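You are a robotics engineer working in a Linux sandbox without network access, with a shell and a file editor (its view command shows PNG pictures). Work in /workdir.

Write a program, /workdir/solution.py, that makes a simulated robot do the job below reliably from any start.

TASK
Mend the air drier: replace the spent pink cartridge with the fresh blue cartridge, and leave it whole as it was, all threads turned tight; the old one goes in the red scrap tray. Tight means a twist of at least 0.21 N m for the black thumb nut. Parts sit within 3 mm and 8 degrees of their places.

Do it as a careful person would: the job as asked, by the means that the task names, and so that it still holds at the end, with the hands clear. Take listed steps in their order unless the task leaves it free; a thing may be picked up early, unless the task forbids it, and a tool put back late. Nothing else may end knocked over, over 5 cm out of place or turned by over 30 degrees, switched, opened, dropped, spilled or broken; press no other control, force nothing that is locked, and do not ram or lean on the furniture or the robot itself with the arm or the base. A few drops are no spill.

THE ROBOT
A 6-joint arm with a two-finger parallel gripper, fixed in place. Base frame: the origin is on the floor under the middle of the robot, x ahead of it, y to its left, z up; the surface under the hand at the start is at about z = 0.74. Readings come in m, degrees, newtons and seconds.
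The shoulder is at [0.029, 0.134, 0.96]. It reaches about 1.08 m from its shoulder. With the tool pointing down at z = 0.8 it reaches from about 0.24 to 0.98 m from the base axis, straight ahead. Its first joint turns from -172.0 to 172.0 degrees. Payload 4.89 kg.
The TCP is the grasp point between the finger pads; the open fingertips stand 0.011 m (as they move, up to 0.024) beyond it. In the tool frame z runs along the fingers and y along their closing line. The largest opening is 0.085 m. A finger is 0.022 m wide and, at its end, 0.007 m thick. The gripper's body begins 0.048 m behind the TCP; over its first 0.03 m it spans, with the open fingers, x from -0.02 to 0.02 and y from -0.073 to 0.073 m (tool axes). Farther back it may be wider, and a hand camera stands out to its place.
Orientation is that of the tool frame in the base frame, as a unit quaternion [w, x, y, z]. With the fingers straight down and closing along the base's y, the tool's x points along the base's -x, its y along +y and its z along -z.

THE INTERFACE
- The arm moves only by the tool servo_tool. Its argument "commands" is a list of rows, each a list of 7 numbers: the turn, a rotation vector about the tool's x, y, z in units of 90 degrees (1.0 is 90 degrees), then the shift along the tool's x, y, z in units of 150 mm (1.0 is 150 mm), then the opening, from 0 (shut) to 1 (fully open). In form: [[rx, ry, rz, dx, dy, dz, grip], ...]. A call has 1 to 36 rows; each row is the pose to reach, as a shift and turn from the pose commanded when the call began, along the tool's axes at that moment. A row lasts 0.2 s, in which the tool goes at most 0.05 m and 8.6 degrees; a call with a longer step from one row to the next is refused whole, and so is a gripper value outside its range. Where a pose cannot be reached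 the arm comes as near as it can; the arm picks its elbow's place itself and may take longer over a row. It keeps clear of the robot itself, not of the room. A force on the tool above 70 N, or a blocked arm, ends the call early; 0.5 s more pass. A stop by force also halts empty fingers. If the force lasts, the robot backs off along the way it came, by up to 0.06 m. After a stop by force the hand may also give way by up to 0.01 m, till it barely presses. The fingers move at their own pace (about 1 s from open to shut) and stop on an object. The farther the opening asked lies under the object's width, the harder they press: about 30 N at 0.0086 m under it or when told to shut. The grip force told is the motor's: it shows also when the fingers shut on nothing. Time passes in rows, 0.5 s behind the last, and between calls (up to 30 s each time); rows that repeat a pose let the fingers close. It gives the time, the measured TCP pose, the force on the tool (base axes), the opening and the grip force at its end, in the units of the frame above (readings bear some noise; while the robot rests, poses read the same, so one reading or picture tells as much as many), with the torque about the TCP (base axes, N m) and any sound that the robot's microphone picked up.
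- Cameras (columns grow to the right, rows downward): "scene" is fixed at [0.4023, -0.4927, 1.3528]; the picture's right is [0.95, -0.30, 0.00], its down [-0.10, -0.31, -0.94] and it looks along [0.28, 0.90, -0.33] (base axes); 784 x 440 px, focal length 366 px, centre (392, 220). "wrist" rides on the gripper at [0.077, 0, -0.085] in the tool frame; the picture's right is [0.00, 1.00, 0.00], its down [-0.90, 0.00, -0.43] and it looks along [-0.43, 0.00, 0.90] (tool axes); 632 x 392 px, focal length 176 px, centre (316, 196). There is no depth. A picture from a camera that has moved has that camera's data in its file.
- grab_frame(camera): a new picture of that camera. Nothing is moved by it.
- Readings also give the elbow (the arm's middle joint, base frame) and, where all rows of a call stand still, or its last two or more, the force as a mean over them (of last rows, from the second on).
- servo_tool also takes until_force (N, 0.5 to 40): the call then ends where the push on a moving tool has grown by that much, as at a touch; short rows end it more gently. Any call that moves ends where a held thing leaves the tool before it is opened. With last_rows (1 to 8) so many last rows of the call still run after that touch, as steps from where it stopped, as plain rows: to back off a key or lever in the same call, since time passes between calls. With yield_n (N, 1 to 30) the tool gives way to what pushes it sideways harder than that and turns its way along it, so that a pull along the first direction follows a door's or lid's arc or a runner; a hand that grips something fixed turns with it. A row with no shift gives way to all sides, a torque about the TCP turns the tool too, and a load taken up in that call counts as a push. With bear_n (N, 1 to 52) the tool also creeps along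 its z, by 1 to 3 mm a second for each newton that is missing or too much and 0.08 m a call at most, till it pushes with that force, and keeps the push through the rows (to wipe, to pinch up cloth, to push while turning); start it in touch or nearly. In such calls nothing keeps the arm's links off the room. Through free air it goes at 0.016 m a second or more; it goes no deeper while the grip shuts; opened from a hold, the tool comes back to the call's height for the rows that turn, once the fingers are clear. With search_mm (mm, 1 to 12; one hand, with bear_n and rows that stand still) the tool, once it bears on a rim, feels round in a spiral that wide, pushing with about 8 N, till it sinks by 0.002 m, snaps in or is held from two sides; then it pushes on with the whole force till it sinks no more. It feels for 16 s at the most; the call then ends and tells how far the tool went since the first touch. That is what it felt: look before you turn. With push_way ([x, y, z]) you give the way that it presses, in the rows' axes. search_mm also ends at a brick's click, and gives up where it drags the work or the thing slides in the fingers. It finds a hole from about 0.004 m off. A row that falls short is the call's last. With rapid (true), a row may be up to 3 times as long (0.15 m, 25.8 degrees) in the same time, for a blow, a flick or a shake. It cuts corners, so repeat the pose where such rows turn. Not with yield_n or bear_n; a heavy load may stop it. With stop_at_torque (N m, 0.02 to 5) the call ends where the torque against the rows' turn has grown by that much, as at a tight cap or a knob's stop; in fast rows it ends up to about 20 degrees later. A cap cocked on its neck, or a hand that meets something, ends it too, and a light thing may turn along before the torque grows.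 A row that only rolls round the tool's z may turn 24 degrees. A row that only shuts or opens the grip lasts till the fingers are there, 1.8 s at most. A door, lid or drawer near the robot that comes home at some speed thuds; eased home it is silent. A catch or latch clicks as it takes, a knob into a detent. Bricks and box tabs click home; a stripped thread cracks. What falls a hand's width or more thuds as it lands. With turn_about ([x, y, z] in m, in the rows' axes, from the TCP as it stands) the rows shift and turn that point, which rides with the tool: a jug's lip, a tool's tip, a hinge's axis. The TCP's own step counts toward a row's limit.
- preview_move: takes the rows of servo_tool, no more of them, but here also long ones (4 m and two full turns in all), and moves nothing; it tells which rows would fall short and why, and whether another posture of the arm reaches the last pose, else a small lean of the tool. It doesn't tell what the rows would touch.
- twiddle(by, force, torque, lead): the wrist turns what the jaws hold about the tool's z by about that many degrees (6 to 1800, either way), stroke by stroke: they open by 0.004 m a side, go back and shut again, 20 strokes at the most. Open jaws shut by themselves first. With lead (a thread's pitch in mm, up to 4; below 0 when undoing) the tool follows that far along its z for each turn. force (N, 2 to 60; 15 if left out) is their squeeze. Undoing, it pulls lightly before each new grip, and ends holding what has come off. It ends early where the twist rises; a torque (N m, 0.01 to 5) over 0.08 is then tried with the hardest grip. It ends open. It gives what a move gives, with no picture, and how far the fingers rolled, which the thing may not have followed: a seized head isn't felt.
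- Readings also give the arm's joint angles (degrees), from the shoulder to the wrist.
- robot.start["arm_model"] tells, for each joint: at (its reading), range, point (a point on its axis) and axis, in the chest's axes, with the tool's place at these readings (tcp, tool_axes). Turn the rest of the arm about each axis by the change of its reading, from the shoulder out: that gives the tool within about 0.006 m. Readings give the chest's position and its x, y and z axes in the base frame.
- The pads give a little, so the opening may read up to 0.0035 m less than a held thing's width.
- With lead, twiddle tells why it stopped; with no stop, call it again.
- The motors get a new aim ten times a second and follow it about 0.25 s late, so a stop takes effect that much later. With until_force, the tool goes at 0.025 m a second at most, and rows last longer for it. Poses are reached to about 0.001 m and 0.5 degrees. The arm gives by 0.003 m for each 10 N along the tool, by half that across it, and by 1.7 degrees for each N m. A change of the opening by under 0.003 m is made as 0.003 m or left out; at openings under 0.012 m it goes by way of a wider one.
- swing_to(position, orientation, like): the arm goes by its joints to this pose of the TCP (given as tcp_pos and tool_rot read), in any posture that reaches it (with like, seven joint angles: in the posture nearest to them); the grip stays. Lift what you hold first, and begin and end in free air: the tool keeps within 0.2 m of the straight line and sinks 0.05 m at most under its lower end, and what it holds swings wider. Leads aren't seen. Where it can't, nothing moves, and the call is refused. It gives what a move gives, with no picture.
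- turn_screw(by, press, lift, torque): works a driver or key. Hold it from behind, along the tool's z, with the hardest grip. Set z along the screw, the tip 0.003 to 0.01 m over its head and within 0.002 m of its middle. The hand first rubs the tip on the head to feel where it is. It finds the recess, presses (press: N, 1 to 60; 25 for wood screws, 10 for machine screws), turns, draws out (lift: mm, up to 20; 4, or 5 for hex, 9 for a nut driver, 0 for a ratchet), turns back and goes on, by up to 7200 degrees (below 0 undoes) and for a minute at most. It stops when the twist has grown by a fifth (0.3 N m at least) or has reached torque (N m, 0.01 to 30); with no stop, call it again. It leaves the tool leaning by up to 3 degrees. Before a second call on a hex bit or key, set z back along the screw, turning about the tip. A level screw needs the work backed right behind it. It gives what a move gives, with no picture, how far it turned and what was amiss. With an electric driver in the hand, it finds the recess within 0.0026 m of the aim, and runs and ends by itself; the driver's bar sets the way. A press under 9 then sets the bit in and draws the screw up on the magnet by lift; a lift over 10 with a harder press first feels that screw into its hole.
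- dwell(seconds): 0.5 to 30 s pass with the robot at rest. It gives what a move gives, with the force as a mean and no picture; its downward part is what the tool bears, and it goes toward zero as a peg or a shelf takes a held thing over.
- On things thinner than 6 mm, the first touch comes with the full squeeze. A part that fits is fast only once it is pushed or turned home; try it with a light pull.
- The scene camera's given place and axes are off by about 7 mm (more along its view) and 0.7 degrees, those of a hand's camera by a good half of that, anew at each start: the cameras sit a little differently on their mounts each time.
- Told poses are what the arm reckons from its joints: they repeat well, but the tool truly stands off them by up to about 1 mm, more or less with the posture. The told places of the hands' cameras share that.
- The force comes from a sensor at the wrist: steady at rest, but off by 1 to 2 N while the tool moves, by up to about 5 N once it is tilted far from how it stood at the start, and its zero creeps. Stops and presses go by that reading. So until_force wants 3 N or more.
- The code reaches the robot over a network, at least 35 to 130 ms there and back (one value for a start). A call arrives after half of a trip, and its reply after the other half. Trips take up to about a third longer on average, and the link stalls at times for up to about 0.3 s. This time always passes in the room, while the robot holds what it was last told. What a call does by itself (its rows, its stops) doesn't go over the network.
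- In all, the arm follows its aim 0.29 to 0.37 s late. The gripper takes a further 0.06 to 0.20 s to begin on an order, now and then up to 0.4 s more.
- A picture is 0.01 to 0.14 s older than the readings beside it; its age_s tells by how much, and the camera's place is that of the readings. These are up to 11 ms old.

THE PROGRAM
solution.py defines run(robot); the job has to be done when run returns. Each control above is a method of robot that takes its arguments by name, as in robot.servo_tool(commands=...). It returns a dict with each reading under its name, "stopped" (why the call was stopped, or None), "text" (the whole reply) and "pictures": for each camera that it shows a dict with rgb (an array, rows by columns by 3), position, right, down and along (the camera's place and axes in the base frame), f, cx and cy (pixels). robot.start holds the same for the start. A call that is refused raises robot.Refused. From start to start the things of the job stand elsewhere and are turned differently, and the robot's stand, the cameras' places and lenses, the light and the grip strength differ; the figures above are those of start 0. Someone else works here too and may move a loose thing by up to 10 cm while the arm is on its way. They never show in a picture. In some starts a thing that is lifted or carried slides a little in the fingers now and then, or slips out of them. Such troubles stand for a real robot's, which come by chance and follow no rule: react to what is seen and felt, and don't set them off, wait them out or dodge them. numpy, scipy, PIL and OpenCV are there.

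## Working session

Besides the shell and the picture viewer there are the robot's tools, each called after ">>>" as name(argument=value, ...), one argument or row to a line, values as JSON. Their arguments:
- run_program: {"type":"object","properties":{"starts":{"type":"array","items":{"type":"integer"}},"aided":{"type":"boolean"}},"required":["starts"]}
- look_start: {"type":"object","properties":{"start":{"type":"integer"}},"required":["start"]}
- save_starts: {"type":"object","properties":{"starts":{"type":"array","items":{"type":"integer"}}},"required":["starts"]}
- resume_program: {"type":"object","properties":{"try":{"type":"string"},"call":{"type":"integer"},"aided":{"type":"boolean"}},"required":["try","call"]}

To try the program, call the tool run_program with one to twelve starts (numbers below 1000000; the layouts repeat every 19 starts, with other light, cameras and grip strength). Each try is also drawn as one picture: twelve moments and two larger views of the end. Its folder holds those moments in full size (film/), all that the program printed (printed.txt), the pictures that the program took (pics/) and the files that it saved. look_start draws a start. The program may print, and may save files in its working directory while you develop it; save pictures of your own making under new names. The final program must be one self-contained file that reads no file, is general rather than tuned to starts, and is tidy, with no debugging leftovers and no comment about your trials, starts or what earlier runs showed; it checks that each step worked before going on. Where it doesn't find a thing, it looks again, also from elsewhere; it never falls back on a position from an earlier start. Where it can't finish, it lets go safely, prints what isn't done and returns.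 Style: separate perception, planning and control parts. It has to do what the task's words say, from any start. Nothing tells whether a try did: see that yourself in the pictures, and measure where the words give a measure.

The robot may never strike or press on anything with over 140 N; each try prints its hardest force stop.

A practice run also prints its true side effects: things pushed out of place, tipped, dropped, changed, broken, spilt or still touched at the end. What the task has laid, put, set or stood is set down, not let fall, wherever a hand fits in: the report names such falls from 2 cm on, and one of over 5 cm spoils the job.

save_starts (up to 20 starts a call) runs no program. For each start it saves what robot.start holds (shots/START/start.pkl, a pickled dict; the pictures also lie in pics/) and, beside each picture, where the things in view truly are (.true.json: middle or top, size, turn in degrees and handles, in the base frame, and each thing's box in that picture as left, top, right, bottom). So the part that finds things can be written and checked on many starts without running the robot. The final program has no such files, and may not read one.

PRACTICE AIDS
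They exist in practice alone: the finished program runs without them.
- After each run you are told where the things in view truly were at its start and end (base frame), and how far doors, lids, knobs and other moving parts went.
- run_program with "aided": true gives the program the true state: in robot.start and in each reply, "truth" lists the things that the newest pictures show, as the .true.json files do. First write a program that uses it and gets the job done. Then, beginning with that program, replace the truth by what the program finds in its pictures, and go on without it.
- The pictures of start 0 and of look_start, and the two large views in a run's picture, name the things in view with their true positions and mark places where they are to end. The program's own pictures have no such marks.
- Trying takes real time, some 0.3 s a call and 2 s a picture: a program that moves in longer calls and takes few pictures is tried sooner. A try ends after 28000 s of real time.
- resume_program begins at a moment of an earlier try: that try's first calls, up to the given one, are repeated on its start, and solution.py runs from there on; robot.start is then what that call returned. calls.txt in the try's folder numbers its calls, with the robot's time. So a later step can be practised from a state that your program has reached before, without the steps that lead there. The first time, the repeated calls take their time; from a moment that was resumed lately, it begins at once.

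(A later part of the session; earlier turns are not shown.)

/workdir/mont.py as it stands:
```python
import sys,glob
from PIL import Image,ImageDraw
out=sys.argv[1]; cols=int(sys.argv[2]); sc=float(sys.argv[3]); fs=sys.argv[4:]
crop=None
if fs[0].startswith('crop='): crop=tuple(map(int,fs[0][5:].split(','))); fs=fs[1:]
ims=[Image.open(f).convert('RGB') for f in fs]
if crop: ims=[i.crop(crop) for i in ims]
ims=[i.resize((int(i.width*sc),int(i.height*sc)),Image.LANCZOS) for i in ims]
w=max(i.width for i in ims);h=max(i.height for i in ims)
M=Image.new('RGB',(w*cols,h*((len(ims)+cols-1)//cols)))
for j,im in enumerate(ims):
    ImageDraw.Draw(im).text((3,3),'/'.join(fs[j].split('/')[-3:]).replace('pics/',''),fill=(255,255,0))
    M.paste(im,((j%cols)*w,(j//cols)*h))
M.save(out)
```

>>> run_program(
  starts=[0,1,2,3,4,5,6,7,8,9],
  aided=true,
)

```text
start 0: the program ran to its end; ended at 34 s after 28 calls; force stops 0; side effects: none; picture: runs/006_start0/film.png
truly, at the start (base frame, m): red bowl seal middle [0.668, 0.41, 0.77], turned -90.0 degrees; fresh blue cartridge middle [0.562, 0.534, 0.782], turned 79.0 degrees; clear drier hood middle [0.668, 0.41, 0.828], turned -90.0 degrees; black thumb nut middle [0.668, 0.41, 0.895], turned -90.0 degrees; spent pink cartridge middle [0.668, 0.41, 0.828], turned -90.0 degrees; drier scrap top [0.688, 0.12, 0.744], turned -87.0 degrees
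truly, at the end (base frame, m): red bowl seal middle [0.668, 0.41, 0.77], turned -90.0 degrees; felt pad middle [0.668, 0.41, 0.781], turned -90.0 degrees; fresh blue cartridge middle [0.562, 0.534, 0.782], turned 79.0 degrees; clear drier hood middle [0.668, 0.41, 0.828], turned -90.0 degrees; black thumb nut middle [0.668, 0.41, 0.895], turned -90.0 degrees; spent pink cartridge middle [0.668, 0.41, 0.828], turned -90.0 degrees; drier scrap top [0.688, 0.12, 0.744], turned -87.0 degrees; leaflet middle [0.87, 0.489, 0.873], turned -85.0 degrees; red scrap tray middle [0.688, 0.12, 0.755], turned -87.0 degrees
0.1
go [0.6255 0.4742 0.935 ] t: 9.4 | tcp_pos: [0.6257, 0.4744, 0.935] | tool_rot: [-0.001, 0.881, -0.473, 0.002] | ft_force: [0.0, -0.4, 0.0] | moment: [0.08, 0.0, -0.02] | grip_width: 0.0853 | finger_force: 0.2
go [0.668 0.41  0.935] t: 11.8 | tcp_pos: [0.6681, 0.4096, 0.9348] | tool_rot: [-0.003, 1.0, 0.029, -0.001] | ft_force: [-0.5, 0.4, 0.4] | moment: [-0.06, -0.07, -0.02] | grip_width: 0.0853 | finger_force: 0.0
go [0.5911 0.4053 1.    ] t: 13.3 | tcp_pos: [0.5912, 0.4051, 1.0] | tool_rot: [0.001, 1.0, 0.029, 0.0] | ft_force: [0.0, 0.6, -0.1] | moment: [-0.07, 0.01, 0.01] | grip_width: 0.0853 | finger_force: 0.0
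go [0.6221 0.3901 0.96  ] t: 16.2 | tcp_pos: [0.6221, 0.3896, 0.9599] | tool_rot: [0.001, 0.784, -0.621, 0.0] | ft_force: [-0.3, 0.4, 0.5] | moment: [-0.04, -0.04, 0.0] | grip_width: 0.0853 | finger_force: 0.0
go [0.6221 0.3901 0.96  ] t: 21.3 | tcp_pos: [0.622, 0.3898, 0.9602] | tool_rot: [0.0, 0.473, 0.881, -0.001] | ft_force: [-0.3, 0.2, 0.6] | moment: [-0.02, -0.03, 0.01] | grip_width: 0.0853 | finger_force: 0.1
go [0.668 0.41  0.935] t: 22.7 | tcp_pos: [0.6675, 0.4097, 0.935] | tool_rot: [0.0, 0.548, 0.837, 0.0] | ft_force: [-0.3, 0.3, 0.3] | moment: [-0.04, -0.05, 0.01] | grip_width: 0.0853 | finger_force: 0.0
go [0.6859 0.3351 0.935 ] t: 23.9 | tcp_pos: [0.6861, 0.3346, 0.9353] | tool_rot: [0.0, 0.618, 0.786, 0.0] | ft_force: [-0.4, 0.8, 0.3] | moment: [-0.11, -0.07, -0.01] | grip_width: 0.0853 | finger_force: 0.1
go [0.668 0.41  0.94 ] t: 27.4 | tcp_pos: [0.6681, 0.4103, 0.9398] | tool_rot: [0.171, -0.2, 0.964, 0.035] | ft_force: [0.3, -0.6, 0.6] | moment: [0.11, 0.07, 0.0] | grip_width: 0.0853 | finger_force: 0.1
go [0.668 0.41  0.945] t: 29.7 | tcp_pos: [0.6673, 0.4099, 0.9444] | tool_rot: [0.001, -0.203, 0.979, 0.0] | ft_force: [0.1, 0.3, 0.4] | mean force: [-0.05, 0.26, 0.07] | moment: [-0.05, 0.02, -0.01] | grip_width: 0.0 | finger_force: 24.5
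go [0.6753 0.4132 0.92  ] t: 31.8 | tcp_pos: [0.6725, 0.4119, 0.9288] | tool_rot: [0.0, -0.203, 0.979, 0.0] | ft_force: [-0.2, 0.0, 0.8] | moment: [0.0, 0.0, -0.01] | grip_width: 0.0 | finger_force: 24.2 | stopped in row 8: the force on the tool changed by as much as was asked; the commanded pose now lies on the row's line, as far along as the tool got
go [0.668 0.41  0.95 ] t: 34.1 | tcp_pos: [0.6682, 0.4096, 0.95] | tool_rot: [0.001, -0.203, 0.979, 0.0] | ft_force: [-0.3, 0.5, -0.1] | mean force: [-0.39, 0.28, 0.21] | moment: [-0.05, -0.05, -0.03] | grip_width: 0.0 | finger_force: 24.0

start 1: the program ran to its end; ended at 36 s after 28 calls; force stops 0; side effects: none; picture: runs/006_start1/film.png
truly, at the start (base frame, m): red bowl seal middle [0.798, -0.218, 0.77], turned -135.0 degrees; felt pad middle [0.798, -0.218, 0.781], turned -135.0 degrees; fresh blue cartridge middle [0.698, -0.264, 0.782], turned -25.0 degrees; felt pad middle [0.798, -0.218, 0.874], turned -135.0 degrees; clear drier hood middle [0.798, -0.218, 0.828], turned -135.0 degrees; black thumb nut middle [0.798, -0.218, 0.895], turned -135.0 degrees; spent pink cartridge middle [0.798, -0.218, 0.828], turned -135.0 degrees; drier scrap top [0.607, -0.437, 0.744], turned -132.0 degrees; red scrap tray middle [0.607, -0.437, 0.755], turned -132.0 degrees
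truly, at the end (base frame, m): red bowl seal middle [0.798, -0.218, 0.77], turned -135.0 degrees; felt pad middle [0.798, -0.218, 0.781], turned -135.0 degrees; fresh blue cartridge middle [0.698, -0.264, 0.782], turned -25.0 degrees; felt pad middle [0.798, -0.218, 0.874], turned -135.0 degrees; clear drier hood middle [0.798, -0.218, 0.828], turned -135.0 degrees; black thumb nut middle [0.798, -0.218, 0.895], turned -135.0 degrees; spent pink cartridge middle [0.798, -0.218, 0.828], turned -135.0 degrees; drier scrap top [0.607, -0.437, 0.744], turned -132.0 degrees; leaflet middle [1.013, -0.332, 0.873], turned -149.0 degrees; red scrap tray middle [0.607, -0.437, 0.755], turned -132.0 degrees
48] | tool_rot: [0.001, -0.599, 0.801, 0.001] | ft_force: [-0.2, -0.4, 0.4] | moment: [0.06, -0.09, 0.0] | grip_width: 0.0852 | finger_force: 0.2
go [ 0.798 -0.218  0.935] t: 13.1 | tcp_pos: [0.7981, -0.2178, 0.9343] | tool_rot: [0.001, 0.919, -0.394, -0.002] | ft_force: [0.1, -0.1, -0.1] | moment: [0.03, 0.01, -0.01] | grip_width: 0.0852 | finger_force: 0.1
go [ 0.745  -0.1622  1.    ] t: 14.7 | tcp_pos: [0.7447, -0.1624, 0.9997] | tool_rot: [0.001, 0.919, -0.395, -0.002] | ft_force: [-0.1, 0.0, 0.3] | moment: [0.03, -0.04, 0.02] | grip_width: 0.0852 | finger_force: 0.1
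go [ 0.7532 -0.1957  0.96  ] t: 17.6 | tcp_pos: [0.7534, -0.1955, 0.9595] | tool_rot: [-0.003, -0.45, 0.893, 0.0] | ft_force: [0.0, 0.2, 0.2] | moment: [-0.02, -0.02, 0.02] | grip_width: 0.0852 | finger_force: 0.1
go [ 0.7532 -0.1957  0.96  ] t: 22.8 | tcp_pos: [0.7536, -0.1953, 0.9599] | tool_rot: [0.0, 0.801, 0.598, -0.001] | ft_force: [0.2, -0.3, 0.1] | moment: [0.04, 0.0, 0.0] | grip_width: 0.0852 | finger_force: 0.1
go [ 0.798 -0.218  0.935] t: 24.1 | tcp_pos: [0.7979, -0.2178, 0.9348] | tool_rot: [-0.001, 0.85, 0.526, -0.002] | ft_force: [-0.4, 0.1, 0.0] | moment: [-0.02, -0.09, 0.01] | grip_width: 0.0852 | finger_force: 0.0
go [ 0.7522 -0.2799  0.935 ] t: 25.7 | tcp_pos: [0.7518, -0.2796, 0.9346] | tool_rot: [-0.001, 0.892, 0.452, -0.002] | ft_force: [-0.1, -0.1, 0.1] | moment: [0.03, -0.04, 0.01] | grip_width: 0.0852 | finger_force: 0.0
go [ 0.798 -0.218  0.94 ] t: 29.2 | tcp_pos: [0.7975, -0.2172, 0.9399] | tool_rot: [0.168, 0.225, 0.959, -0.039] | ft_force: [-0.9, 0.6, 0.3] | moment: [-0.07, -0.15, -0.02] | grip_width: 0.0852 | finger_force: 0.0
go [ 0.798 -0.218  0.945] t: 31.6 | tcp_pos: [0.7976, -0.2174, 0.9449] | tool_rot: [0.0, 0.228, 0.974, -0.002] | ft_force: [-0.1, 0.0, 0.2] | mean force: [-0.21, 0.12, 0.24] | moment: [0.0, -0.04, 0.02] | grip_width: 0.0 | finger_force: 25.6
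go [ 0.8052 -0.2216  0.92  ] t: 33.8 | tcp_pos: [0.8027, -0.2199, 0.9289] | tool_rot: [0.0, 0.228, 0.974, -0.002] | ft_force: [0.0, -0.2, 1.1] | moment: [0.01, -0.09, 0.02] | grip_width: 0.0 | finger_force: 26.5 | stopped in row 8: the force on the tool changed by as much as was asked; the commanded pose now lies on the row's line, as far along as the tool got
go [ 0.798 -0.218  0.95 ] t: 36.2 | tcp_pos: [0.7976, -0.2182, 0.9496] | tool_rot: [0.0, 0.228, 0.974, -0.002] | ft_force: [-0.3, -0.1, 0.2] | mean force: [-0.43, 0.15, 0.14] | moment: [0.02, -0.08, -0.01] | grip_width: 0.0 | finger_force: 26.1

start 2: the program ran to its end; ended at 36 s after 28 calls; force stops 0; side effects: none; picture: runs/006_start2/film.png
truly, at the start (base frame, m): red bowl seal middle [0.618, 0.41, 0.77], turned -90.0 degrees; fresh blue cartridge middle [0.582, 0.551, 0.782], turned 160.0 degrees; clear drier hood middle [0.618, 0.41, 0.828], turned -90.0 degrees; black thumb nut middle [0.618, 0.41, 0.895], turned -90.0 degrees; spent pink cartridge middle [0.618, 0.41, 0.828], turned -90.0 degrees; drier scrap top [0.638, 0.12, 0.744], turned -87.0 degrees
truly, at the end (base frame, m): red bowl seal middle [0.618, 0.41, 0.77], turned -90.0 degrees; fresh blue cartridge middle [0.582, 0.551, 0.782], turned 160.0 degrees; clear drier hood middle [0.618, 0.41, 0.828], turned -90.0 degrees; black thumb nut middle [0.618, 0.41, 0.895], turned -90.0 degrees; spent pink cartridge middle [0.618, 0.41, 0.828], turned -90.0 degrees; drier scrap top [0.638, 0.12, 0.744], turned -87.0 degrees; leaflet middle [0.876, 0.355, 0.873], turned -83.0 degrees; red scrap tray middle [0.638, 0.12, 0.755], turned -87.0 degrees
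.5737 0.473  0.935 ] t: 10.2 | tcp_pos: [0.5729, 0.4728, 0.9352] | tool_rot: [0.001, 0.888, -0.46, 0.0] | ft_force: [0.3, -0.2, -0.2] | moment: [0.02, 0.05, 0.0] | grip_width: 0.0851 | finger_force: 0.0
go [0.618 0.41  0.935] t: 12.8 | tcp_pos: [0.6178, 0.4104, 0.9347] | tool_rot: [-0.001, 0.999, 0.046, -0.001] | ft_force: [0.0, 0.0, 0.0] | moment: [-0.01, 0.0, 0.0] | grip_width: 0.0851 | finger_force: 0.0
go [0.5413 0.4031 1.    ] t: 14.4 | tcp_pos: [0.5409, 0.4033, 0.9998] | tool_rot: [-0.001, 0.999, 0.046, -0.001] | ft_force: [0.4, -0.1, -0.3] | moment: [0.03, 0.06, -0.01] | grip_width: 0.0851 | finger_force: 0.0
go [0.5727 0.3888 0.96  ] t: 17.4 | tcp_pos: [0.5725, 0.3894, 0.9596] | tool_rot: [0.001, 0.794, -0.608, 0.0] | ft_force: [-0.1, 0.0, 0.2] | moment: [0.0, -0.01, 0.0] | grip_width: 0.0851 | finger_force: 0.0
go [0.5727 0.3888 0.96  ] t: 22.6 | tcp_pos: [0.5722, 0.3893, 0.9596] | tool_rot: [0.0, 0.46, 0.888, 0.001] | ft_force: [0.1, 0.4, -0.1] | moment: [-0.03, 0.04, 0.01] | grip_width: 0.0851 | finger_force: 0.0
go [0.618 0.41  0.935] t: 23.9 | tcp_pos: [0.618, 0.4096, 0.9342] | tool_rot: [0.0, 0.537, 0.843, -0.001] | ft_force: [0.2, 0.1, -0.1] | moment: [0.0, 0.04, -0.01] | grip_width: 0.0851 | finger_force: 0.0
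go [0.6381 0.3357 0.935 ] t: 25.3 | tcp_pos: [0.6381, 0.3356, 0.9351] | tool_rot: [-0.001, 0.607, 0.794, 0.0] | ft_force: [0.1, 0.6, 0.0] | moment: [-0.08, 0.03, 0.0] | grip_width: 0.0851 | finger_force: 0.0
go [0.618 0.41  0.94 ] t: 28.9 | tcp_pos: [0.6174, 0.4103, 0.9395] | tool_rot: [0.168, -0.216, 0.961, 0.036] | ft_force: [-0.1, -0.2, 0.4] | moment: [0.03, -0.02, 0.01] | grip_width: 0.0851 | finger_force: 0.1
go [0.618 0.41  0.945] t: 31.3 | tcp_pos: [0.6179, 0.4101, 0.9448] | tool_rot: [0.001, -0.219, 0.976, 0.0] | ft_force: [0.0, 0.0, -0.2] | mean force: [-0.15, 0.03, -0.27] | moment: [0.01, 0.03, -0.01] | grip_width: 0.0 | finger_force: 28.4
go [0.6252 0.4134 0.92  ] t: 33.4 | tcp_pos: [0.6223, 0.4122, 0.9296] | tool_rot: [0.001, -0.219, 0.976, 0.0] | ft_force: [0.6, 0.0, 0.6] | moment: [0.0, 0.04, 0.0] | grip_width: 0.0 | finger_force: 27.3 | stopped in row 8: the force on the tool changed by as much as was asked; the commanded pose now lies on the row's line, as far along as the tool got
go [0.618 0.41  0.95 ] t: 35.8 | tcp_pos: [0.6181, 0.4093, 0.9496] | tool_rot: [0.001, -0.219, 0.976, 0.0] | ft_force: [0.2, 0.2, -0.7] | mean force: [-0.12, -0.06, -0.38] | moment: [-0.01, 0.06, -0.01] | grip_width: 0.0 | finger_force: 27.7

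start 3: the program ran to its end; ended at 34 s after 28 calls; force stops 0; side effects: none; picture: runs/006_start3/film.png
truly, at the start (base frame, m): red bowl seal middle [0.868, -0.288, 0.77], turned -135.0 degrees; fresh blue cartridge middle [0.794, -0.395, 0.782], turned -114.0 degrees; clear drier hood middle [0.868, -0.288, 0.828], turned -135.0 degrees; black thumb nut middle [0.868, -0.288, 0.895], turned -135.0 degrees; spent pink cartridge middle [0.868, -0.288, 0.828], turned -135.0 degrees; drier scrap top [0.677, -0.508, 0.744], turned -132.0 degrees
truly, at the end (base frame, m): red bowl seal middle [0.868, -0.289, 0.77], turned -135.0 degrees; fresh blue cartridge middle [0.794, -0.395, 0.782], turned -114.0 degrees; clear drier hood middle [0.868, -0.289, 0.828], turned -135.0 degrees; black thumb nut middle [0.868, -0.288, 0.895], turned -135.0 degrees; spent pink cartridge middle [0.868, -0.288, 0.828], turned -135.0 degrees; drier scrap top [0.677, -0.508, 0.744], turned -132.0 degrees; leaflet middle [1.057, -0.47, 0.873], turned -147.0 degrees; red scrap tray middle [0.677, -0.508, 0.755], turned -132.0 degrees
.8931, -0.2146, 0.9346] | tool_rot: [0.0, -0.585, 0.811, -0.001] | ft_force: [-0.2, -0.1, 0.0] | moment: [0.02, -0.03, 0.0] | grip_width: 0.0851 | finger_force: 0.1
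go [ 0.868 -0.288  0.935] t: 11.9 | tcp_pos: [0.8683, -0.2881, 0.9349] | tool_rot: [-0.002, 0.911, -0.412, 0.001] | ft_force: [-0.1, 0.6, 0.3] | moment: [-0.08, -0.01, 0.01] | grip_width: 0.0851 | finger_force: 0.0
go [ 0.8171 -0.2302  1.    ] t: 13.4 | tcp_pos: [0.8169, -0.2301, 0.9995] | tool_rot: [-0.001, 0.911, -0.412, 0.001] | ft_force: [0.4, -0.1, -0.3] | moment: [0.01, 0.04, 0.0] | grip_width: 0.0851 | finger_force: 0.2
go [ 0.8241 -0.2641  0.96  ] t: 16.5 | tcp_pos: [0.8246, -0.2644, 0.96] | tool_rot: [0.002, -0.434, 0.901, 0.0] | ft_force: [0.2, 0.5, -0.3] | moment: [-0.08, 0.03, -0.02] | grip_width: 0.0851 | finger_force: 0.1
go [ 0.8241 -0.2641  0.96  ] t: 21.6 | tcp_pos: [0.8247, -0.264, 0.9602] | tool_rot: [0.001, 0.812, 0.584, 0.0] | ft_force: [0.2, 0.1, 0.1] | moment: [-0.03, 0.02, 0.0] | grip_width: 0.0851 | finger_force: 0.0
go [ 0.868 -0.288  0.935] t: 22.9 | tcp_pos: [0.8679, -0.2878, 0.9349] | tool_rot: [0.0, 0.86, 0.51, 0.0] | ft_force: [0.3, 0.1, -0.3] | moment: [-0.01, 0.04, 0.01] | grip_width: 0.0851 | finger_force: 0.1
go [ 0.82   -0.3482  0.935 ] t: 24.2 | tcp_pos: [0.8202, -0.3486, 0.9352] | tool_rot: [0.0, 0.901, 0.434, 0.0] | ft_force: [0.5, -0.1, -0.2] | moment: [0.01, 0.08, 0.0] | grip_width: 0.0851 | finger_force: 0.0
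go [ 0.868 -0.288  0.94 ] t: 27.7 | tcp_pos: [0.8682, -0.2884, 0.9403] | tool_rot: [0.169, 0.243, 0.954, -0.042] | ft_force: [-0.6, -0.8, 0.8] | moment: [0.11, -0.05, 0.06] | grip_width: 0.0851 | finger_force: 0.0
go [ 0.868 -0.288  0.945] t: 30.0 | tcp_pos: [0.868, -0.2874, 0.9452] | tool_rot: [-0.001, 0.247, 0.969, 0.001] | ft_force: [0.2, -0.1, -0.1] | mean force: [0.02, -0.22, -0.02] | moment: [0.02, 0.04, 0.0] | grip_width: 0.0 | finger_force: 23.8
go [ 0.875  -0.2918  0.92  ] t: 32.2 | tcp_pos: [0.8727, -0.2905, 0.9286] | tool_rot: [-0.001, 0.247, 0.969, 0.001] | ft_force: [0.1, 0.1, 1.0] | moment: [-0.03, 0.05, 0.01] | grip_width: 0.0 | finger_force: 23.4 | stopped in row 8: the force on the tool changed by as much as was asked; the commanded pose now lies on the row's line, as far along as the tool got
go [ 0.868 -0.288  0.95 ] t: 34.5 | tcp_pos: [0.8678, -0.2877, 0.9497] | tool_rot: [-0.001, 0.247, 0.969, 0.001] | ft_force: [0.2, 0.0, -0.1] | mean force: [0.01, -0.07, 0.14] | moment: [0.0, 0.02, 0.01] | grip_width: 0.0 | finger_force: 22.7

start 4: the program ran to its end; ended at 36 s after 28 calls; force stops 0; side effects: none; picture: runs/006_start4/film.png
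truly, at the start (base frame, m): red bowl seal middle [0.833, -0.253, 0.77], turned -135.0 degrees; fresh blue cartridge middle [0.671, -0.314, 0.782], turned -104.0 degrees; clear drier hood middle [0.833, -0.253, 0.828], turned -135.0 degrees; black thumb nut middle [0.833, -0.253, 0.895], turned -135.0 degrees; spent pink cartridge middle [0.833, -0.253, 0.828], turned -135.0 degrees; drier scrap top [0.642, -0.472, 0.744], turned -132.0 degrees
truly, at the end (base frame, m): red bowl seal middle [0.833, -0.253, 0.77], turned -135.0 degrees; fresh blue cartridge middle [0.671, -0.314, 0.782], turned -104.0 degrees; clear drier hood middle [0.833, -0.253, 0.828], turned -135.0 degrees; black thumb nut middle [0.833, -0.253, 0.895], turned -135.0 degrees; spent pink cartridge middle [0.833, -0.253, 0.828], turned -135.0 degrees; drier scrap top [0.642, -0.472, 0.744], turned -132.0 degrees; leaflet middle [1.062, -0.42, 0.873], turned -141.0 degrees; red scrap tray middle [0.642, -0.472, 0.755], turned -132.0 degrees
0.935] | tool_rot: [0.001, -0.59, 0.807, 0.001] | ft_force: [-0.7, -0.7, 0.0] | moment: [0.1, -0.11, -0.02] | grip_width: 0.0853 | finger_force: 0.0
go [ 0.833 -0.253  0.935] t: 12.5 | tcp_pos: [0.8326, -0.253, 0.9352] | tool_rot: [0.0, 0.915, -0.404, 0.0] | ft_force: [-0.1, 0.4, -0.2] | moment: [-0.04, -0.01, -0.01] | grip_width: 0.0853 | finger_force: 0.1
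go [ 0.7811 -0.1961  1.    ] t: 14.1 | tcp_pos: [0.7807, -0.1958, 1.0005] | tool_rot: [0.0, 0.915, -0.404, 0.0] | ft_force: [-0.1, -0.3, -0.5] | moment: [0.05, -0.02, -0.01] | grip_width: 0.0853 | finger_force: 0.1
go [ 0.7887 -0.2298  0.96  ] t: 17.1 | tcp_pos: [0.7889, -0.2301, 0.9599] | tool_rot: [0.001, -0.442, 0.897, 0.002] | ft_force: [-0.4, 0.1, 0.3] | moment: [0.0, -0.04, -0.01] | grip_width: 0.0853 | finger_force: 0.1
go [ 0.7887 -0.2298  0.96  ] t: 22.3 | tcp_pos: [0.7889, -0.2302, 0.9601] | tool_rot: [0.001, 0.806, 0.591, -0.002] | ft_force: [-0.3, 0.1, 0.0] | moment: [-0.01, -0.02, 0.0] | grip_width: 0.0853 | finger_force: 0.0
go [ 0.833 -0.253  0.935] t: 23.6 | tcp_pos: [0.8331, -0.253, 0.9355] | tool_rot: [0.002, 0.856, 0.517, -0.001] | ft_force: [-0.2, 0.3, 0.2] | moment: [-0.03, -0.02, -0.02] | grip_width: 0.0853 | finger_force: 0.0
go [ 0.786 -0.314  0.935] t: 25.0 | tcp_pos: [0.7857, -0.3141, 0.9349] | tool_rot: [0.002, 0.897, 0.442, -0.001] | ft_force: [-0.3, 0.4, -0.2] | moment: [-0.05, -0.02, -0.01] | grip_width: 0.0853 | finger_force: 0.0
go [ 0.833 -0.253  0.94 ] t: 28.6 | tcp_pos: [0.8336, -0.2529, 0.9402] | tool_rot: [0.169, 0.235, 0.956, -0.042] | ft_force: [-0.1, -0.2, -0.5] | moment: [0.0, -0.04, -0.01] | grip_width: 0.0853 | finger_force: 0.0
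go [ 0.833 -0.253  0.945] t: 31.0 | tcp_pos: [0.8327, -0.2525, 0.9454] | tool_rot: [0.001, 0.239, 0.971, 0.0] | ft_force: [0.3, -0.1, -0.6] | mean force: [-0.16, -0.01, -0.38] | moment: [0.04, 0.05, -0.02] | grip_width: 0.0 | finger_force: 23.1
go [ 0.8401 -0.2567  0.92  ] t: 33.2 | tcp_pos: [0.8378, -0.2551, 0.9289] | tool_rot: [0.001, 0.239, 0.971, 0.0] | ft_force: [-0.1, 0.0, 0.7] | moment: [0.0, -0.06, 0.0] | grip_width: 0.0 | finger_force: 23.3 | stopped in row 8: the force on the tool changed by as much as was asked; the commanded pose now lies on the row's line, as far along as the tool got
go [ 0.833 -0.253  0.95 ] t: 35.6 | tcp_pos: [0.8325, -0.2533, 0.9501] | tool_rot: [0.001, 0.239, 0.971, 0.0] | ft_force: [-0.1, 0.1, -0.2] | mean force: [-0.48, 0.0, -0.18] | moment: [0.0, -0.01, -0.02] | grip_width: 0.0 | finger_force: 23.9

start 5: the program ran to its end; ended at 38 s after 28 calls; force stops 0; side effects: none; picture: runs/006_start5/film.png
truly, at the start (base frame, m): red bowl seal middle [0.324, 0.762, 0.77], turned -45.0 degrees; fresh blue cartridge middle [0.109, 0.945, 0.782], turned 123.0 degrees; clear drier hood middle [0.324, 0.762, 0.828], turned -45.0 degrees; black thumb nut middle [0.324, 0.762, 0.895], turned -45.0 degrees; spent pink cartridge middle [0.324, 0.762, 0.828], turned -45.0 degrees; drier scrap top [0.543, 0.571, 0.744], turned -42.0 degrees
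truly, at the end (base frame, m): red bowl seal middle [0.324, 0.762, 0.77], turned -45.0 degrees; fresh blue cartridge middle [0.109, 0.945, 0.782], turned 123.0 degrees; clear drier hood middle [0.324, 0.762, 0.828], turned -45.0 degrees; black thumb nut middle [0.324, 0.762, 0.895], turned -45.0 degrees; spent pink cartridge middle [0.324, 0.762, 0.828], turned -45.0 degrees; drier scrap top [0.543, 0.571, 0.744], turned -42.0 degrees; leaflet middle [0.436, 0.931, 0.873], turned -57.0 degrees; red scrap tray middle [0.543, 0.571, 0.755], turned -42.0 degrees
511 0.7867 0.935 ] t: 11.3 | tcp_pos: [0.2504, 0.7868, 0.9346] | tool_rot: [0.0, 0.987, -0.162, 0.0] | ft_force: [-0.1, 0.7, 0.0] | moment: [-0.09, -0.02, -0.01] | grip_width: 0.0853 | finger_force: 0.0
go [0.324 0.762 0.935] t: 13.9 | tcp_pos: [0.3235, 0.7624, 0.9346] | tool_rot: [0.0, 0.935, 0.354, -0.002] | ft_force: [-0.8, 0.0, -0.3] | moment: [-0.03, -0.1, -0.02] | grip_width: 0.0853 | finger_force: 0.2
go [0.2662 0.7112 1.    ] t: 15.6 | tcp_pos: [0.2657, 0.7112, 1.0003] | tool_rot: [0.0, 0.935, 0.354, -0.001] | ft_force: [0.2, 0.1, 0.1] | moment: [-0.01, 0.05, -0.01] | grip_width: 0.0853 | finger_force: 0.0
go [0.3    0.7181 0.96  ] t: 18.6 | tcp_pos: [0.3, 0.7183, 0.9602] | tool_rot: [-0.001, 0.943, -0.332, -0.002] | ft_force: [0.0, 0.2, 0.3] | moment: [-0.05, -0.01, -0.02] | grip_width: 0.0853 | finger_force: 0.1
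go [0.3    0.7181 0.96  ] t: 23.9 | tcp_pos: [0.2998, 0.7183, 0.96] | tool_rot: [0.0, 0.161, 0.987, 0.002] | ft_force: [0.1, -0.4, 0.1] | moment: [0.03, 0.02, -0.02] | grip_width: 0.0853 | finger_force: 0.1
go [0.324 0.762 0.935] t: 25.4 | tcp_pos: [0.3238, 0.7615, 0.935] | tool_rot: [0.0, 0.246, 0.969, 0.0] | ft_force: [-0.4, -1.1, -0.1] | moment: [0.13, -0.05, -0.02] | grip_width: 0.0853 | finger_force: 0.1
go [0.3841 0.7139 0.935 ] t: 26.9 | tcp_pos: [0.3842, 0.7139, 0.9346] | tool_rot: [0.0, 0.332, 0.943, 0.0] | ft_force: [-0.8, 0.4, 0.2] | moment: [-0.06, -0.08, -0.02] | grip_width: 0.0853 | finger_force: 0.1
go [0.324 0.762 0.94 ] t: 30.6 | tcp_pos: [0.3235, 0.762, 0.9395] | tool_rot: [0.149, -0.503, 0.847, 0.089] | ft_force: [0.4, -0.4, 0.2] | moment: [0.06, 0.05, 0.01] | grip_width: 0.0853 | finger_force: 0.1
go [0.324 0.762 0.945] t: 33.0 | tcp_pos: [0.3234, 0.7617, 0.9441] | tool_rot: [0.0, -0.511, 0.86, 0.001] | ft_force: [-0.1, -0.1, -0.4] | mean force: [-0.08, -0.37, -0.09] | moment: [0.02, -0.02, -0.01] | grip_width: 0.0 | finger_force: 26.3
go [0.3278 0.769  0.92  ] t: 35.3 | tcp_pos: [0.3267, 0.7672, 0.928] | tool_rot: [0.0, -0.511, 0.86, 0.001] | ft_force: [-0.2, 0.3, 0.8] | moment: [0.0, -0.05, 0.0] | grip_width: 0.0 | finger_force: 26.4 | stopped in row 8: the force on the tool changed by as much as was asked; the commanded pose now lies on the row's line, as far along as the tool got
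go [0.324 0.762 0.95 ] t: 37.7 | tcp_pos: [0.3233, 0.7619, 0.9499] | tool_rot: [0.0, -0.511, 0.86, 0.001] | ft_force: [0.2, -0.4, -0.9] | mean force: [0.02, -0.35, -0.7] | moment: [0.05, 0.02, -0.04] | grip_width: 0.0 | finger_force: 27.0

start 6: the program ran to its end; ended at 38 s after 28 calls; force stops 0; side effects: none; picture: runs/006_start6/film.png
truly, at the start (base frame, m): red bowl seal middle [0.727, -0.218, 0.77], turned -135.0 degrees; fresh blue cartridge middle [0.726, -0.096, 0.782], turned 125.0 degrees; clear drier hood middle [0.727, -0.218, 0.828], turned -135.0 degrees; black thumb nut middle [0.727, -0.218, 0.895], turned -135.0 degrees; spent pink cartridge middle [0.727, -0.218, 0.828], turned -135.0 degrees; drier scrap top [0.536, -0.437, 0.744], turned -132.0 degrees; red scrap tray middle [0.536, -0.437, 0.755], turned -132.0 degrees
truly, at the end (base frame, m): red bowl seal middle [0.727, -0.218, 0.77], turned -135.0 degrees; fresh blue cartridge middle [0.726, -0.096, 0.782], turned 125.0 degrees; clear drier hood middle [0.727, -0.218, 0.828], turned -135.0 degrees; black thumb nut middle [0.727, -0.218, 0.895], turned -135.0 degrees; spent pink cartridge middle [0.727, -0.218, 0.828], turned -135.0 degrees; drier scrap top [0.536, -0.437, 0.744], turned -132.0 degrees; leaflet middle [0.972, -0.325, 0.873], turned -128.0 degrees; red scrap tray middle [0.536, -0.437, 0.755], turned -132.0 degrees
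752, -0.1453, 0.9348] | tool_rot: [-0.001, -0.579, 0.815, 0.001] | ft_force: [-0.2, -0.7, 0.3] | moment: [0.1, -0.04, 0.0] | grip_width: 0.0853 | finger_force: 0.0
go [ 0.727 -0.218  0.935] t: 13.2 | tcp_pos: [0.7268, -0.2179, 0.9347] | tool_rot: [-0.001, 0.91, -0.415, -0.001] | ft_force: [0.1, -0.1, 0.0] | moment: [0.0, 0.02, -0.01] | grip_width: 0.0853 | finger_force: 0.0
go [ 0.6766 -0.1598  1.    ] t: 14.9 | tcp_pos: [0.6767, -0.16, 0.9995] | tool_rot: [-0.001, 0.91, -0.415, 0.0] | ft_force: [0.0, -0.2, 0.1] | moment: [0.02, 0.01, 0.0] | grip_width: 0.0853 | finger_force: 0.0
go [ 0.6833 -0.1937  0.96  ] t: 18.2 | tcp_pos: [0.6834, -0.1935, 0.96] | tool_rot: [0.0, -0.428, 0.904, 0.002] | ft_force: [-0.1, 0.2, 0.5] | moment: [-0.05, 0.0, 0.0] | grip_width: 0.0853 | finger_force: 0.1
go [ 0.6833 -0.1937  0.96  ] t: 23.6 | tcp_pos: [0.6832, -0.1934, 0.96] | tool_rot: [0.001, 0.815, 0.579, 0.0] | ft_force: [-0.2, 0.0, 0.6] | moment: [-0.01, -0.03, 0.0] | grip_width: 0.0853 | finger_force: 0.1
go [ 0.727 -0.218  0.935] t: 25.0 | tcp_pos: [0.727, -0.2178, 0.9352] | tool_rot: [0.0, 0.862, 0.508, -0.001] | ft_force: [0.0, 0.0, 0.5] | moment: [0.0, 0.01, -0.01] | grip_width: 0.0853 | finger_force: 0.0
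go [ 0.6784 -0.2777  0.935 ] t: 26.5 | tcp_pos: [0.6782, -0.2777, 0.9346] | tool_rot: [0.001, 0.903, 0.429, 0.0] | ft_force: [0.4, -0.1, 0.2] | moment: [0.02, 0.07, -0.01] | grip_width: 0.0853 | finger_force: 0.1
go [ 0.727 -0.218  0.94 ] t: 30.2 | tcp_pos: [0.7272, -0.2176, 0.9394] | tool_rot: [0.17, 0.248, 0.953, -0.043] | ft_force: [-0.9, -1.2, 0.2] | moment: [0.15, -0.11, 0.08] | grip_width: 0.0853 | finger_force: 0.0
go [ 0.727 -0.218  0.945] t: 32.7 | tcp_pos: [0.7264, -0.2179, 0.9452] | tool_rot: [0.001, 0.252, 0.968, -0.001] | ft_force: [-0.2, -0.2, 0.0] | mean force: [-0.27, -0.14, 0.03] | moment: [0.04, -0.02, -0.01] | grip_width: 0.0 | finger_force: 34.3
go [ 0.734  -0.2219  0.92  ] t: 35.0 | tcp_pos: [0.7322, -0.2205, 0.9288] | tool_rot: [0.001, 0.252, 0.968, -0.001] | ft_force: [-0.4, -0.1, 0.7] | moment: [-0.03, -0.03, 0.0] | grip_width: 0.0 | finger_force: 33.6 | stopped in row 8: the force on the tool changed by as much as was asked; the commanded pose now lies on the row's line, as far along as the tool got
go [ 0.727 -0.218  0.95 ] t: 37.4 | tcp_pos: [0.7267, -0.2183, 0.9494] | tool_rot: [0.001, 0.252, 0.968, -0.001] | ft_force: [0.1, -0.5, 0.4] | mean force: [-0.25, -0.41, 0.2] | moment: [0.06, 0.0, -0.02] | grip_width: 0.0 | finger_force: 34.0

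start 7: the program ran to its end; ended at 37 s after 28 calls; force stops 0; side effects: none; picture: runs/006_start7/film.png
truly, at the start (base frame, m): red bowl seal middle [0.833, -0.324, 0.77], turned -135.0 degrees; fresh blue cartridge middle [0.942, -0.204, 0.782], turned -76.0 degrees; clear drier hood middle [0.833, -0.324, 0.828], turned -135.0 degrees; black thumb nut middle [0.833, -0.324, 0.895], turned -135.0 degrees; spent pink cartridge middle [0.833, -0.324, 0.828], turned -135.0 degrees; drier scrap top [0.642, -0.543, 0.744], turned -132.0 degrees
truly, at the end (base frame, m): red bowl seal middle [0.833, -0.324, 0.77], turned -135.0 degrees; fresh blue cartridge middle [0.942, -0.204, 0.782], turned -76.0 degrees; clear drier hood middle [0.833, -0.324, 0.828], turned -135.0 degrees; black thumb nut middle [0.833, -0.324, 0.895], turned -135.0 degrees; spent pink cartridge middle [0.833, -0.324, 0.828], turned -135.0 degrees; drier scrap top [0.642, -0.543, 0.744], turned -132.0 degrees; leaflet middle [1.099, -0.434, 0.873], turned -142.0 degrees; red scrap tray middle [0.642, -0.543, 0.755], turned -132.0 degrees
 tool_rot: [-0.002, -0.561, 0.828, 0.001] | ft_force: [-0.5, 0.7, -0.3] | moment: [-0.11, -0.08, 0.0] | grip_width: 0.0851 | finger_force: 0.1
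go [ 0.833 -0.324  0.935] t: 13.7 | tcp_pos: [0.8331, -0.3235, 0.935] | tool_rot: [0.0, 0.899, -0.438, -0.002] | ft_force: [-0.4, 0.4, 0.3] | moment: [-0.07, -0.04, -0.01] | grip_width: 0.0851 | finger_force: 0.0
go [ 0.7855 -0.2634  1.    ] t: 15.2 | tcp_pos: [0.7855, -0.2634, 0.9995] | tool_rot: [0.0, 0.898, -0.439, -0.001] | ft_force: [-0.2, 0.4, -0.3] | moment: [-0.05, -0.03, -0.01] | grip_width: 0.0851 | finger_force: 0.0
go [ 0.7906 -0.2975  0.96  ] t: 18.4 | tcp_pos: [0.791, -0.2978, 0.9599] | tool_rot: [0.0, -0.408, 0.913, 0.002] | ft_force: [0.4, -0.1, -0.2] | moment: [0.0, 0.07, 0.01] | grip_width: 0.0851 | finger_force: 0.0
go [ 0.7906 -0.2975  0.96  ] t: 23.5 | tcp_pos: [0.791, -0.2977, 0.9597] | tool_rot: [0.001, 0.829, 0.559, -0.001] | ft_force: [-0.5, -0.1, -0.6] | moment: [0.0, -0.07, 0.0] | grip_width: 0.0851 | finger_force: 0.1
go [ 0.833 -0.324  0.935] t: 24.9 | tcp_pos: [0.8325, -0.324, 0.9348] | tool_rot: [-0.001, 0.875, 0.485, -0.002] | ft_force: [0.1, 0.6, 0.0] | moment: [-0.09, 0.02, -0.01] | grip_width: 0.0851 | finger_force: 0.1
go [ 0.7815 -0.3813  0.935 ] t: 26.2 | tcp_pos: [0.7819, -0.381, 0.9353] | tool_rot: [0.0, 0.913, 0.407, -0.001] | ft_force: [0.3, 0.6, -0.1] | moment: [-0.07, 0.06, -0.01] | grip_width: 0.0851 | finger_force: 0.0
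go [ 0.833 -0.324  0.94 ] t: 29.8 | tcp_pos: [0.8326, -0.3238, 0.9403] | tool_rot: [0.167, 0.272, 0.946, -0.048] | ft_force: [-0.3, 1.0, -0.4] | moment: [-0.15, -0.05, -0.07] | grip_width: 0.0851 | finger_force: 0.1
go [ 0.833 -0.324  0.945] t: 32.1 | tcp_pos: [0.8329, -0.324, 0.9448] | tool_rot: [0.001, 0.276, 0.961, 0.002] | ft_force: [0.0, 0.6, -0.5] | mean force: [-0.33, 0.88, -0.23] | moment: [-0.09, 0.01, -0.02] | grip_width: 0.0 | finger_force: 26.1
go [ 0.8398 -0.3282  0.92  ] t: 34.2 | tcp_pos: [0.8373, -0.3266, 0.9291] | tool_rot: [0.0, 0.276, 0.961, 0.002] | ft_force: [-0.2, 0.6, 0.9] | moment: [-0.09, -0.07, 0.02] | grip_width: 0.0 | finger_force: 25.3 | stopped in row 8: the force on the tool changed by as much as was asked; the commanded pose now lies on the row's line, as far along as the tool got
go [ 0.833 -0.324  0.95 ] t: 36.5 | tcp_pos: [0.8335, -0.3235, 0.9501] | tool_rot: [0.001, 0.276, 0.961, 0.002] | ft_force: [-0.6, 0.5, -0.2] | mean force: [-0.62, 0.59, -0.03] | moment: [-0.08, -0.09, -0.02] | grip_width: 0.0 | finger_force: 26.2

start 8: the program ran to its end; ended at 35 s after 28 calls; force stops 0; side effects: none; picture: runs/006_start8/film.png
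truly, at the start (base frame, m): red bowl seal middle [0.727, -0.288, 0.77], turned -135.0 degrees; fresh blue cartridge middle [0.735, -0.094, 0.782], turned 174.0 degrees; clear drier hood middle [0.727, -0.288, 0.828], turned -135.0 degrees; black thumb nut middle [0.727, -0.288, 0.895], turned -135.0 degrees; spent pink cartridge middle [0.727, -0.288, 0.828], turned -135.0 degrees; drier scrap top [0.536, -0.508, 0.744], turned -132.0 degrees
truly, at the end (base frame, m): red bowl seal middle [0.727, -0.289, 0.77], turned -135.0 degrees; fresh blue cartridge middle [0.735, -0.094, 0.782], turned 174.0 degrees; clear drier hood middle [0.727, -0.289, 0.828], turned -135.0 degrees; black thumb nut middle [0.727, -0.288, 0.895], turned -135.0 degrees; spent pink cartridge middle [0.727, -0.288, 0.828], turned -135.0 degrees; drier scrap top [0.536, -0.508, 0.744], turned -132.0 degrees; leaflet middle [0.867, -0.479, 0.873], turned -145.0 degrees; red scrap tray middle [0.536, -0.508, 0.755], turned -132.0 degrees
9] | tool_rot: [0.0, -0.546, 0.838, 0.001] | ft_force: [-0.4, -0.2, 0.1] | moment: [0.0, -0.06, -0.02] | grip_width: 0.0851 | finger_force: 0.1
go [ 0.727 -0.288  0.935] t: 12.2 | tcp_pos: [0.7273, -0.2881, 0.9354] | tool_rot: [-0.002, 0.891, -0.454, 0.0] | ft_force: [0.0, 0.2, 0.1] | moment: [-0.05, -0.01, -0.03] | grip_width: 0.0851 | finger_force: 0.1
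go [ 0.6817 -0.2257  1.    ] t: 13.7 | tcp_pos: [0.6817, -0.2257, 0.9995] | tool_rot: [-0.001, 0.891, -0.454, 0.0] | ft_force: [-0.1, -0.6, -0.1] | moment: [0.07, -0.02, -0.01] | grip_width: 0.0851 | finger_force: 0.0
go [ 0.6855 -0.2601  0.96  ] t: 16.6 | tcp_pos: [0.6851, -0.2601, 0.9601] | tool_rot: [-0.001, -0.392, 0.92, -0.001] | ft_force: [-0.1, 0.5, 0.6] | moment: [-0.08, 0.0, -0.03] | grip_width: 0.0851 | finger_force: 0.1
go [ 0.6855 -0.2601  0.96  ] t: 21.7 | tcp_pos: [0.6853, -0.2599, 0.9599] | tool_rot: [0.001, 0.839, 0.545, 0.0] | ft_force: [-0.3, -0.2, 0.6] | moment: [0.03, -0.05, -0.02] | grip_width: 0.0851 | finger_force: 0.1
go [ 0.727 -0.288  0.935] t: 23.1 | tcp_pos: [0.7268, -0.2879, 0.9345] | tool_rot: [0.0, 0.883, 0.469, -0.001] | ft_force: [-0.3, 0.0, 0.3] | moment: [-0.04, -0.02, -0.01] | grip_width: 0.0851 | finger_force: 0.0
go [ 0.6735 -0.3434  0.935 ] t: 24.4 | tcp_pos: [0.6733, -0.3431, 0.9344] | tool_rot: [-0.001, 0.921, 0.391, 0.0] | ft_force: [0.0, -0.1, 0.6] | moment: [0.02, 0.02, -0.01] | grip_width: 0.0851 | finger_force: 0.0
go [ 0.727 -0.288  0.94 ] t: 27.9 | tcp_pos: [0.7269, -0.2882, 0.94] | tool_rot: [0.166, 0.288, 0.942, -0.051] | ft_force: [-0.4, 0.3, -0.1] | moment: [-0.03, -0.06, -0.02] | grip_width: 0.0851 | finger_force: 0.1
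go [ 0.727 -0.288  0.945] t: 30.3 | tcp_pos: [0.7268, -0.2877, 0.9446] | tool_rot: [-0.001, 0.293, 0.956, 0.0] | ft_force: [-0.1, 0.1, 0.2] | mean force: [-0.33, 0.1, 0.16] | moment: [-0.04, -0.03, -0.02] | grip_width: 0.0 | finger_force: 25.8
go [ 0.7336 -0.2925  0.92  ] t: 32.5 | tcp_pos: [0.7309, -0.2912, 0.9288] | tool_rot: [-0.001, 0.293, 0.956, 0.0] | ft_force: [-0.4, 0.3, 1.3] | moment: [-0.05, -0.04, -0.01] | grip_width: 0.0 | finger_force: 25.5 | stopped in row 8: the force on the tool changed by as much as was asked; the commanded pose now lies on the row's line, as far along as the tool got
go [ 0.727 -0.288  0.95 ] t: 34.8 | tcp_pos: [0.7274, -0.2877, 0.9497] | tool_rot: [-0.001, 0.293, 0.956, 0.0] | ft_force: [0.1, 0.0, 0.1] | mean force: [-0.11, 0.11, 0.32] | moment: [-0.03, 0.04, -0.03] | grip_width: 0.0 | finger_force: 24.6

start 9: the program ran to its end; ended at 38 s after 28 calls; force stops 0; side effects: none; picture: runs/006_start9/film.png
truly, at the start (base frame, m): red bowl seal middle [0.762, -0.253, 0.77], turned -135.0 degrees; fresh blue cartridge middle [0.932, -0.158, 0.782], turned 161.0 degrees; clear drier hood middle [0.762, -0.253, 0.828], turned -135.0 degrees; black thumb nut middle [0.762, -0.253, 0.895], turned -135.0 degrees; spent pink cartridge middle [0.762, -0.253, 0.828], turned -135.0 degrees; drier scrap top [0.571, -0.472, 0.744], turned -132.0 degrees
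truly, at the end (base frame, m): red bowl seal middle [0.762, -0.253, 0.77], turned -135.0 degrees; fresh blue cartridge middle [0.932, -0.158, 0.782], turned 161.0 degrees; clear drier hood middle [0.762, -0.253, 0.828], turned -135.0 degrees; black thumb nut middle [0.762, -0.253, 0.895], turned -135.0 degrees; spent pink cartridge middle [0.762, -0.253, 0.828], turned -135.0 degrees; drier scrap top [0.571, -0.472, 0.744], turned -132.0 degrees; leaflet middle [0.928, -0.476, 0.873], turned -126.0 degrees; red scrap tray middle [0.571, -0.472, 0.755], turned -132.0 degrees
, -0.1809, 0.9353] | tool_rot: [0.001, -0.572, 0.82, 0.0] | ft_force: [0.2, 0.0, 0.2] | moment: [-0.01, 0.02, -0.01] | grip_width: 0.0852 | finger_force: 0.1
go [ 0.762 -0.253  0.935] t: 13.7 | tcp_pos: [0.7624, -0.2531, 0.935] | tool_rot: [0.0, 0.906, -0.424, 0.002] | ft_force: [0.3, 0.0, -0.3] | moment: [0.0, 0.06, 0.01] | grip_width: 0.0852 | finger_force: 0.1
go [ 0.7127 -0.1939  1.    ] t: 15.4 | tcp_pos: [0.7129, -0.194, 1.0003] | tool_rot: [0.0, 0.906, -0.424, 0.002] | ft_force: [0.5, 0.2, -0.3] | moment: [-0.01, 0.06, -0.01] | grip_width: 0.0852 | finger_force: 0.0
go [ 0.7188 -0.2279  0.96  ] t: 18.7 | tcp_pos: [0.7192, -0.2282, 0.9605] | tool_rot: [-0.002, -0.42, 0.907, 0.001] | ft_force: [-0.2, -0.1, -0.1] | moment: [0.0, -0.02, 0.01] | grip_width: 0.0852 | finger_force: 0.1
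go [ 0.7188 -0.2279  0.96  ] t: 24.0 | tcp_pos: [0.7192, -0.228, 0.9607] | tool_rot: [0.001, 0.82, 0.572, -0.001] | ft_force: [0.3, 0.3, -0.1] | moment: [-0.03, 0.05, 0.0] | grip_width: 0.0852 | finger_force: 0.1
go [ 0.762 -0.253  0.935] t: 25.5 | tcp_pos: [0.7618, -0.2528, 0.9347] | tool_rot: [-0.001, 0.866, 0.499, -0.001] | ft_force: [0.1, 0.1, -0.1] | moment: [-0.03, 0.03, 0.0] | grip_width: 0.0852 | finger_force: 0.1
go [ 0.7123 -0.3118  0.935 ] t: 27.0 | tcp_pos: [0.7125, -0.312, 0.9355] | tool_rot: [0.0, 0.907, 0.422, -0.001] | ft_force: [0.2, 0.4, -0.1] | moment: [-0.04, 0.04, 0.0] | grip_width: 0.0852 | finger_force: 0.0
go [ 0.762 -0.253  0.94 ] t: 30.7 | tcp_pos: [0.7621, -0.2527, 0.9402] | tool_rot: [0.168, 0.256, 0.951, -0.044] | ft_force: [-0.1, -1.2, 1.4] | moment: [0.17, 0.04, 0.07] | grip_width: 0.0852 | finger_force: 0.1
go [ 0.762 -0.253  0.945] t: 33.2 | tcp_pos: [0.7621, -0.253, 0.9449] | tool_rot: [0.001, 0.26, 0.966, -0.001] | ft_force: [0.2, -0.1, -0.5] | mean force: [-0.05, 0.04, -0.08] | moment: [0.03, 0.02, -0.01] | grip_width: 0.0 | finger_force: 30.4
go [ 0.7689 -0.257   0.92  ] t: 35.5 | tcp_pos: [0.7669, -0.2555, 0.9285] | tool_rot: [0.001, 0.26, 0.966, -0.001] | ft_force: [0.1, -0.2, 1.2] | moment: [0.02, -0.01, 0.01] | grip_width: 0.0 | finger_force: 30.1 | stopped in row 8: the force on the tool changed by as much as was asked; the commanded pose now lies on the row's line, as far along as the tool got
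go [ 0.762 -0.253  0.95 ] t: 38.0 | tcp_pos: [0.7619, -0.253, 0.9504] | tool_rot: [0.001, 0.26, 0.966, -0.001] | ft_force: [0.3, -0.3, 0.0] | mean force: [0.02, -0.13, 0.02] | moment: [0.04, 0.05, -0.01] | grip_width: 0.0 | finger_force: 30.2
```

```bash
cd /workdir; ls runs runs/*_start3
```

```text
runs:
002_start0
003_start0
004_start0
005_start0
006_start0
006_start1
006_start2
006_start3
006_start4
006_start5
006_start6
006_start7
006_start8
006_start9

runs/006_start3:
calls.txt
film
film.png
log.pkl
pics
printed.txt
solution.py
```

```bash
cd /workdir; python3 - <<'E'
import pickle,numpy as np
L=pickle.load(open('runs/006_start3/log.pkl','rb'))
print(L[1].keys()); print(L[1]['text'][:300]); print({k:v for k,v in L[1]['pictures']['wrist'].items() if k!='rgb'}); print(L[1]['move']['tcp_pos'],L[1]['move']['tool_rot'])
print(L[-1]['text'])
from PIL import Image
M=Image.new('RGB',(6*300,600))
for j,g in enumerate(L[1:13]):
    p=g['pictures']['wrist']; d=np.array([.868,-.288,.885])-p['position']
    u=p['cx']+p['f']*d@p['right']/(d@p['along']); v=p['cy']+p['f']*d@p['down']/(d@p['along'])
    M.paste(Image.fromarray(p['rgb']).crop((int(u)-60,int(v)-60,int(u)+60,int(v)+60)).resize((300,300),Image.BICUBIC),(j%6*300,j//6*300))
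M.save('/tmp/a.png')
E
python3 mont.py /tmp/b.png 3 .9 runs/006_start{3,5,7,1,6,8}/pics/002_wrist.png
```

```text
dict_keys(['stopped', 'text', 'taken', 'truth', 'pictures', 'move', 'cmd'])
taken
{'position': array([ 0.6768, -0.1839,  1.1851]), 'right': array([0.4785, 0.878 , 0.0019]), 'down': array([ 0.7917, -0.4324,  0.4318]), 'along': array([ 0.3799, -0.2051, -0.9019]), 'f': 175.6, 'cx': 316.0, 'cy': 196.0, 'age_s': 0.037}
[0.7453, -0.2204, 1.1003] [0.001, 0.248, 0.969, 0.001]
t: 33.2
tcp_pos: [0.8727, -0.2904, 0.9286]
tool_rot: [0.0, 0.247, 0.969, 0.001]
ft_force: [0.0, 0.0, 0.2]
mean force: [0.13, 0.02, 0.43]
moment: [-0.02, 0.01, 0.01]
grip_width: 0.0
finger_force: 23.5
joint angles: [-28.6, 58.1, 0.0, 33.9, 91.9, 89.9, 0.0]
elbow: [0.3801, -0.1668, 1.1838]
chest position: [-0.0, -0.0, 0.9598]
chest axes: [[1.0, 0.0, 0.0], [0.0, 1.0, 0.0], [0.0, 0.0, 1.0]]
```

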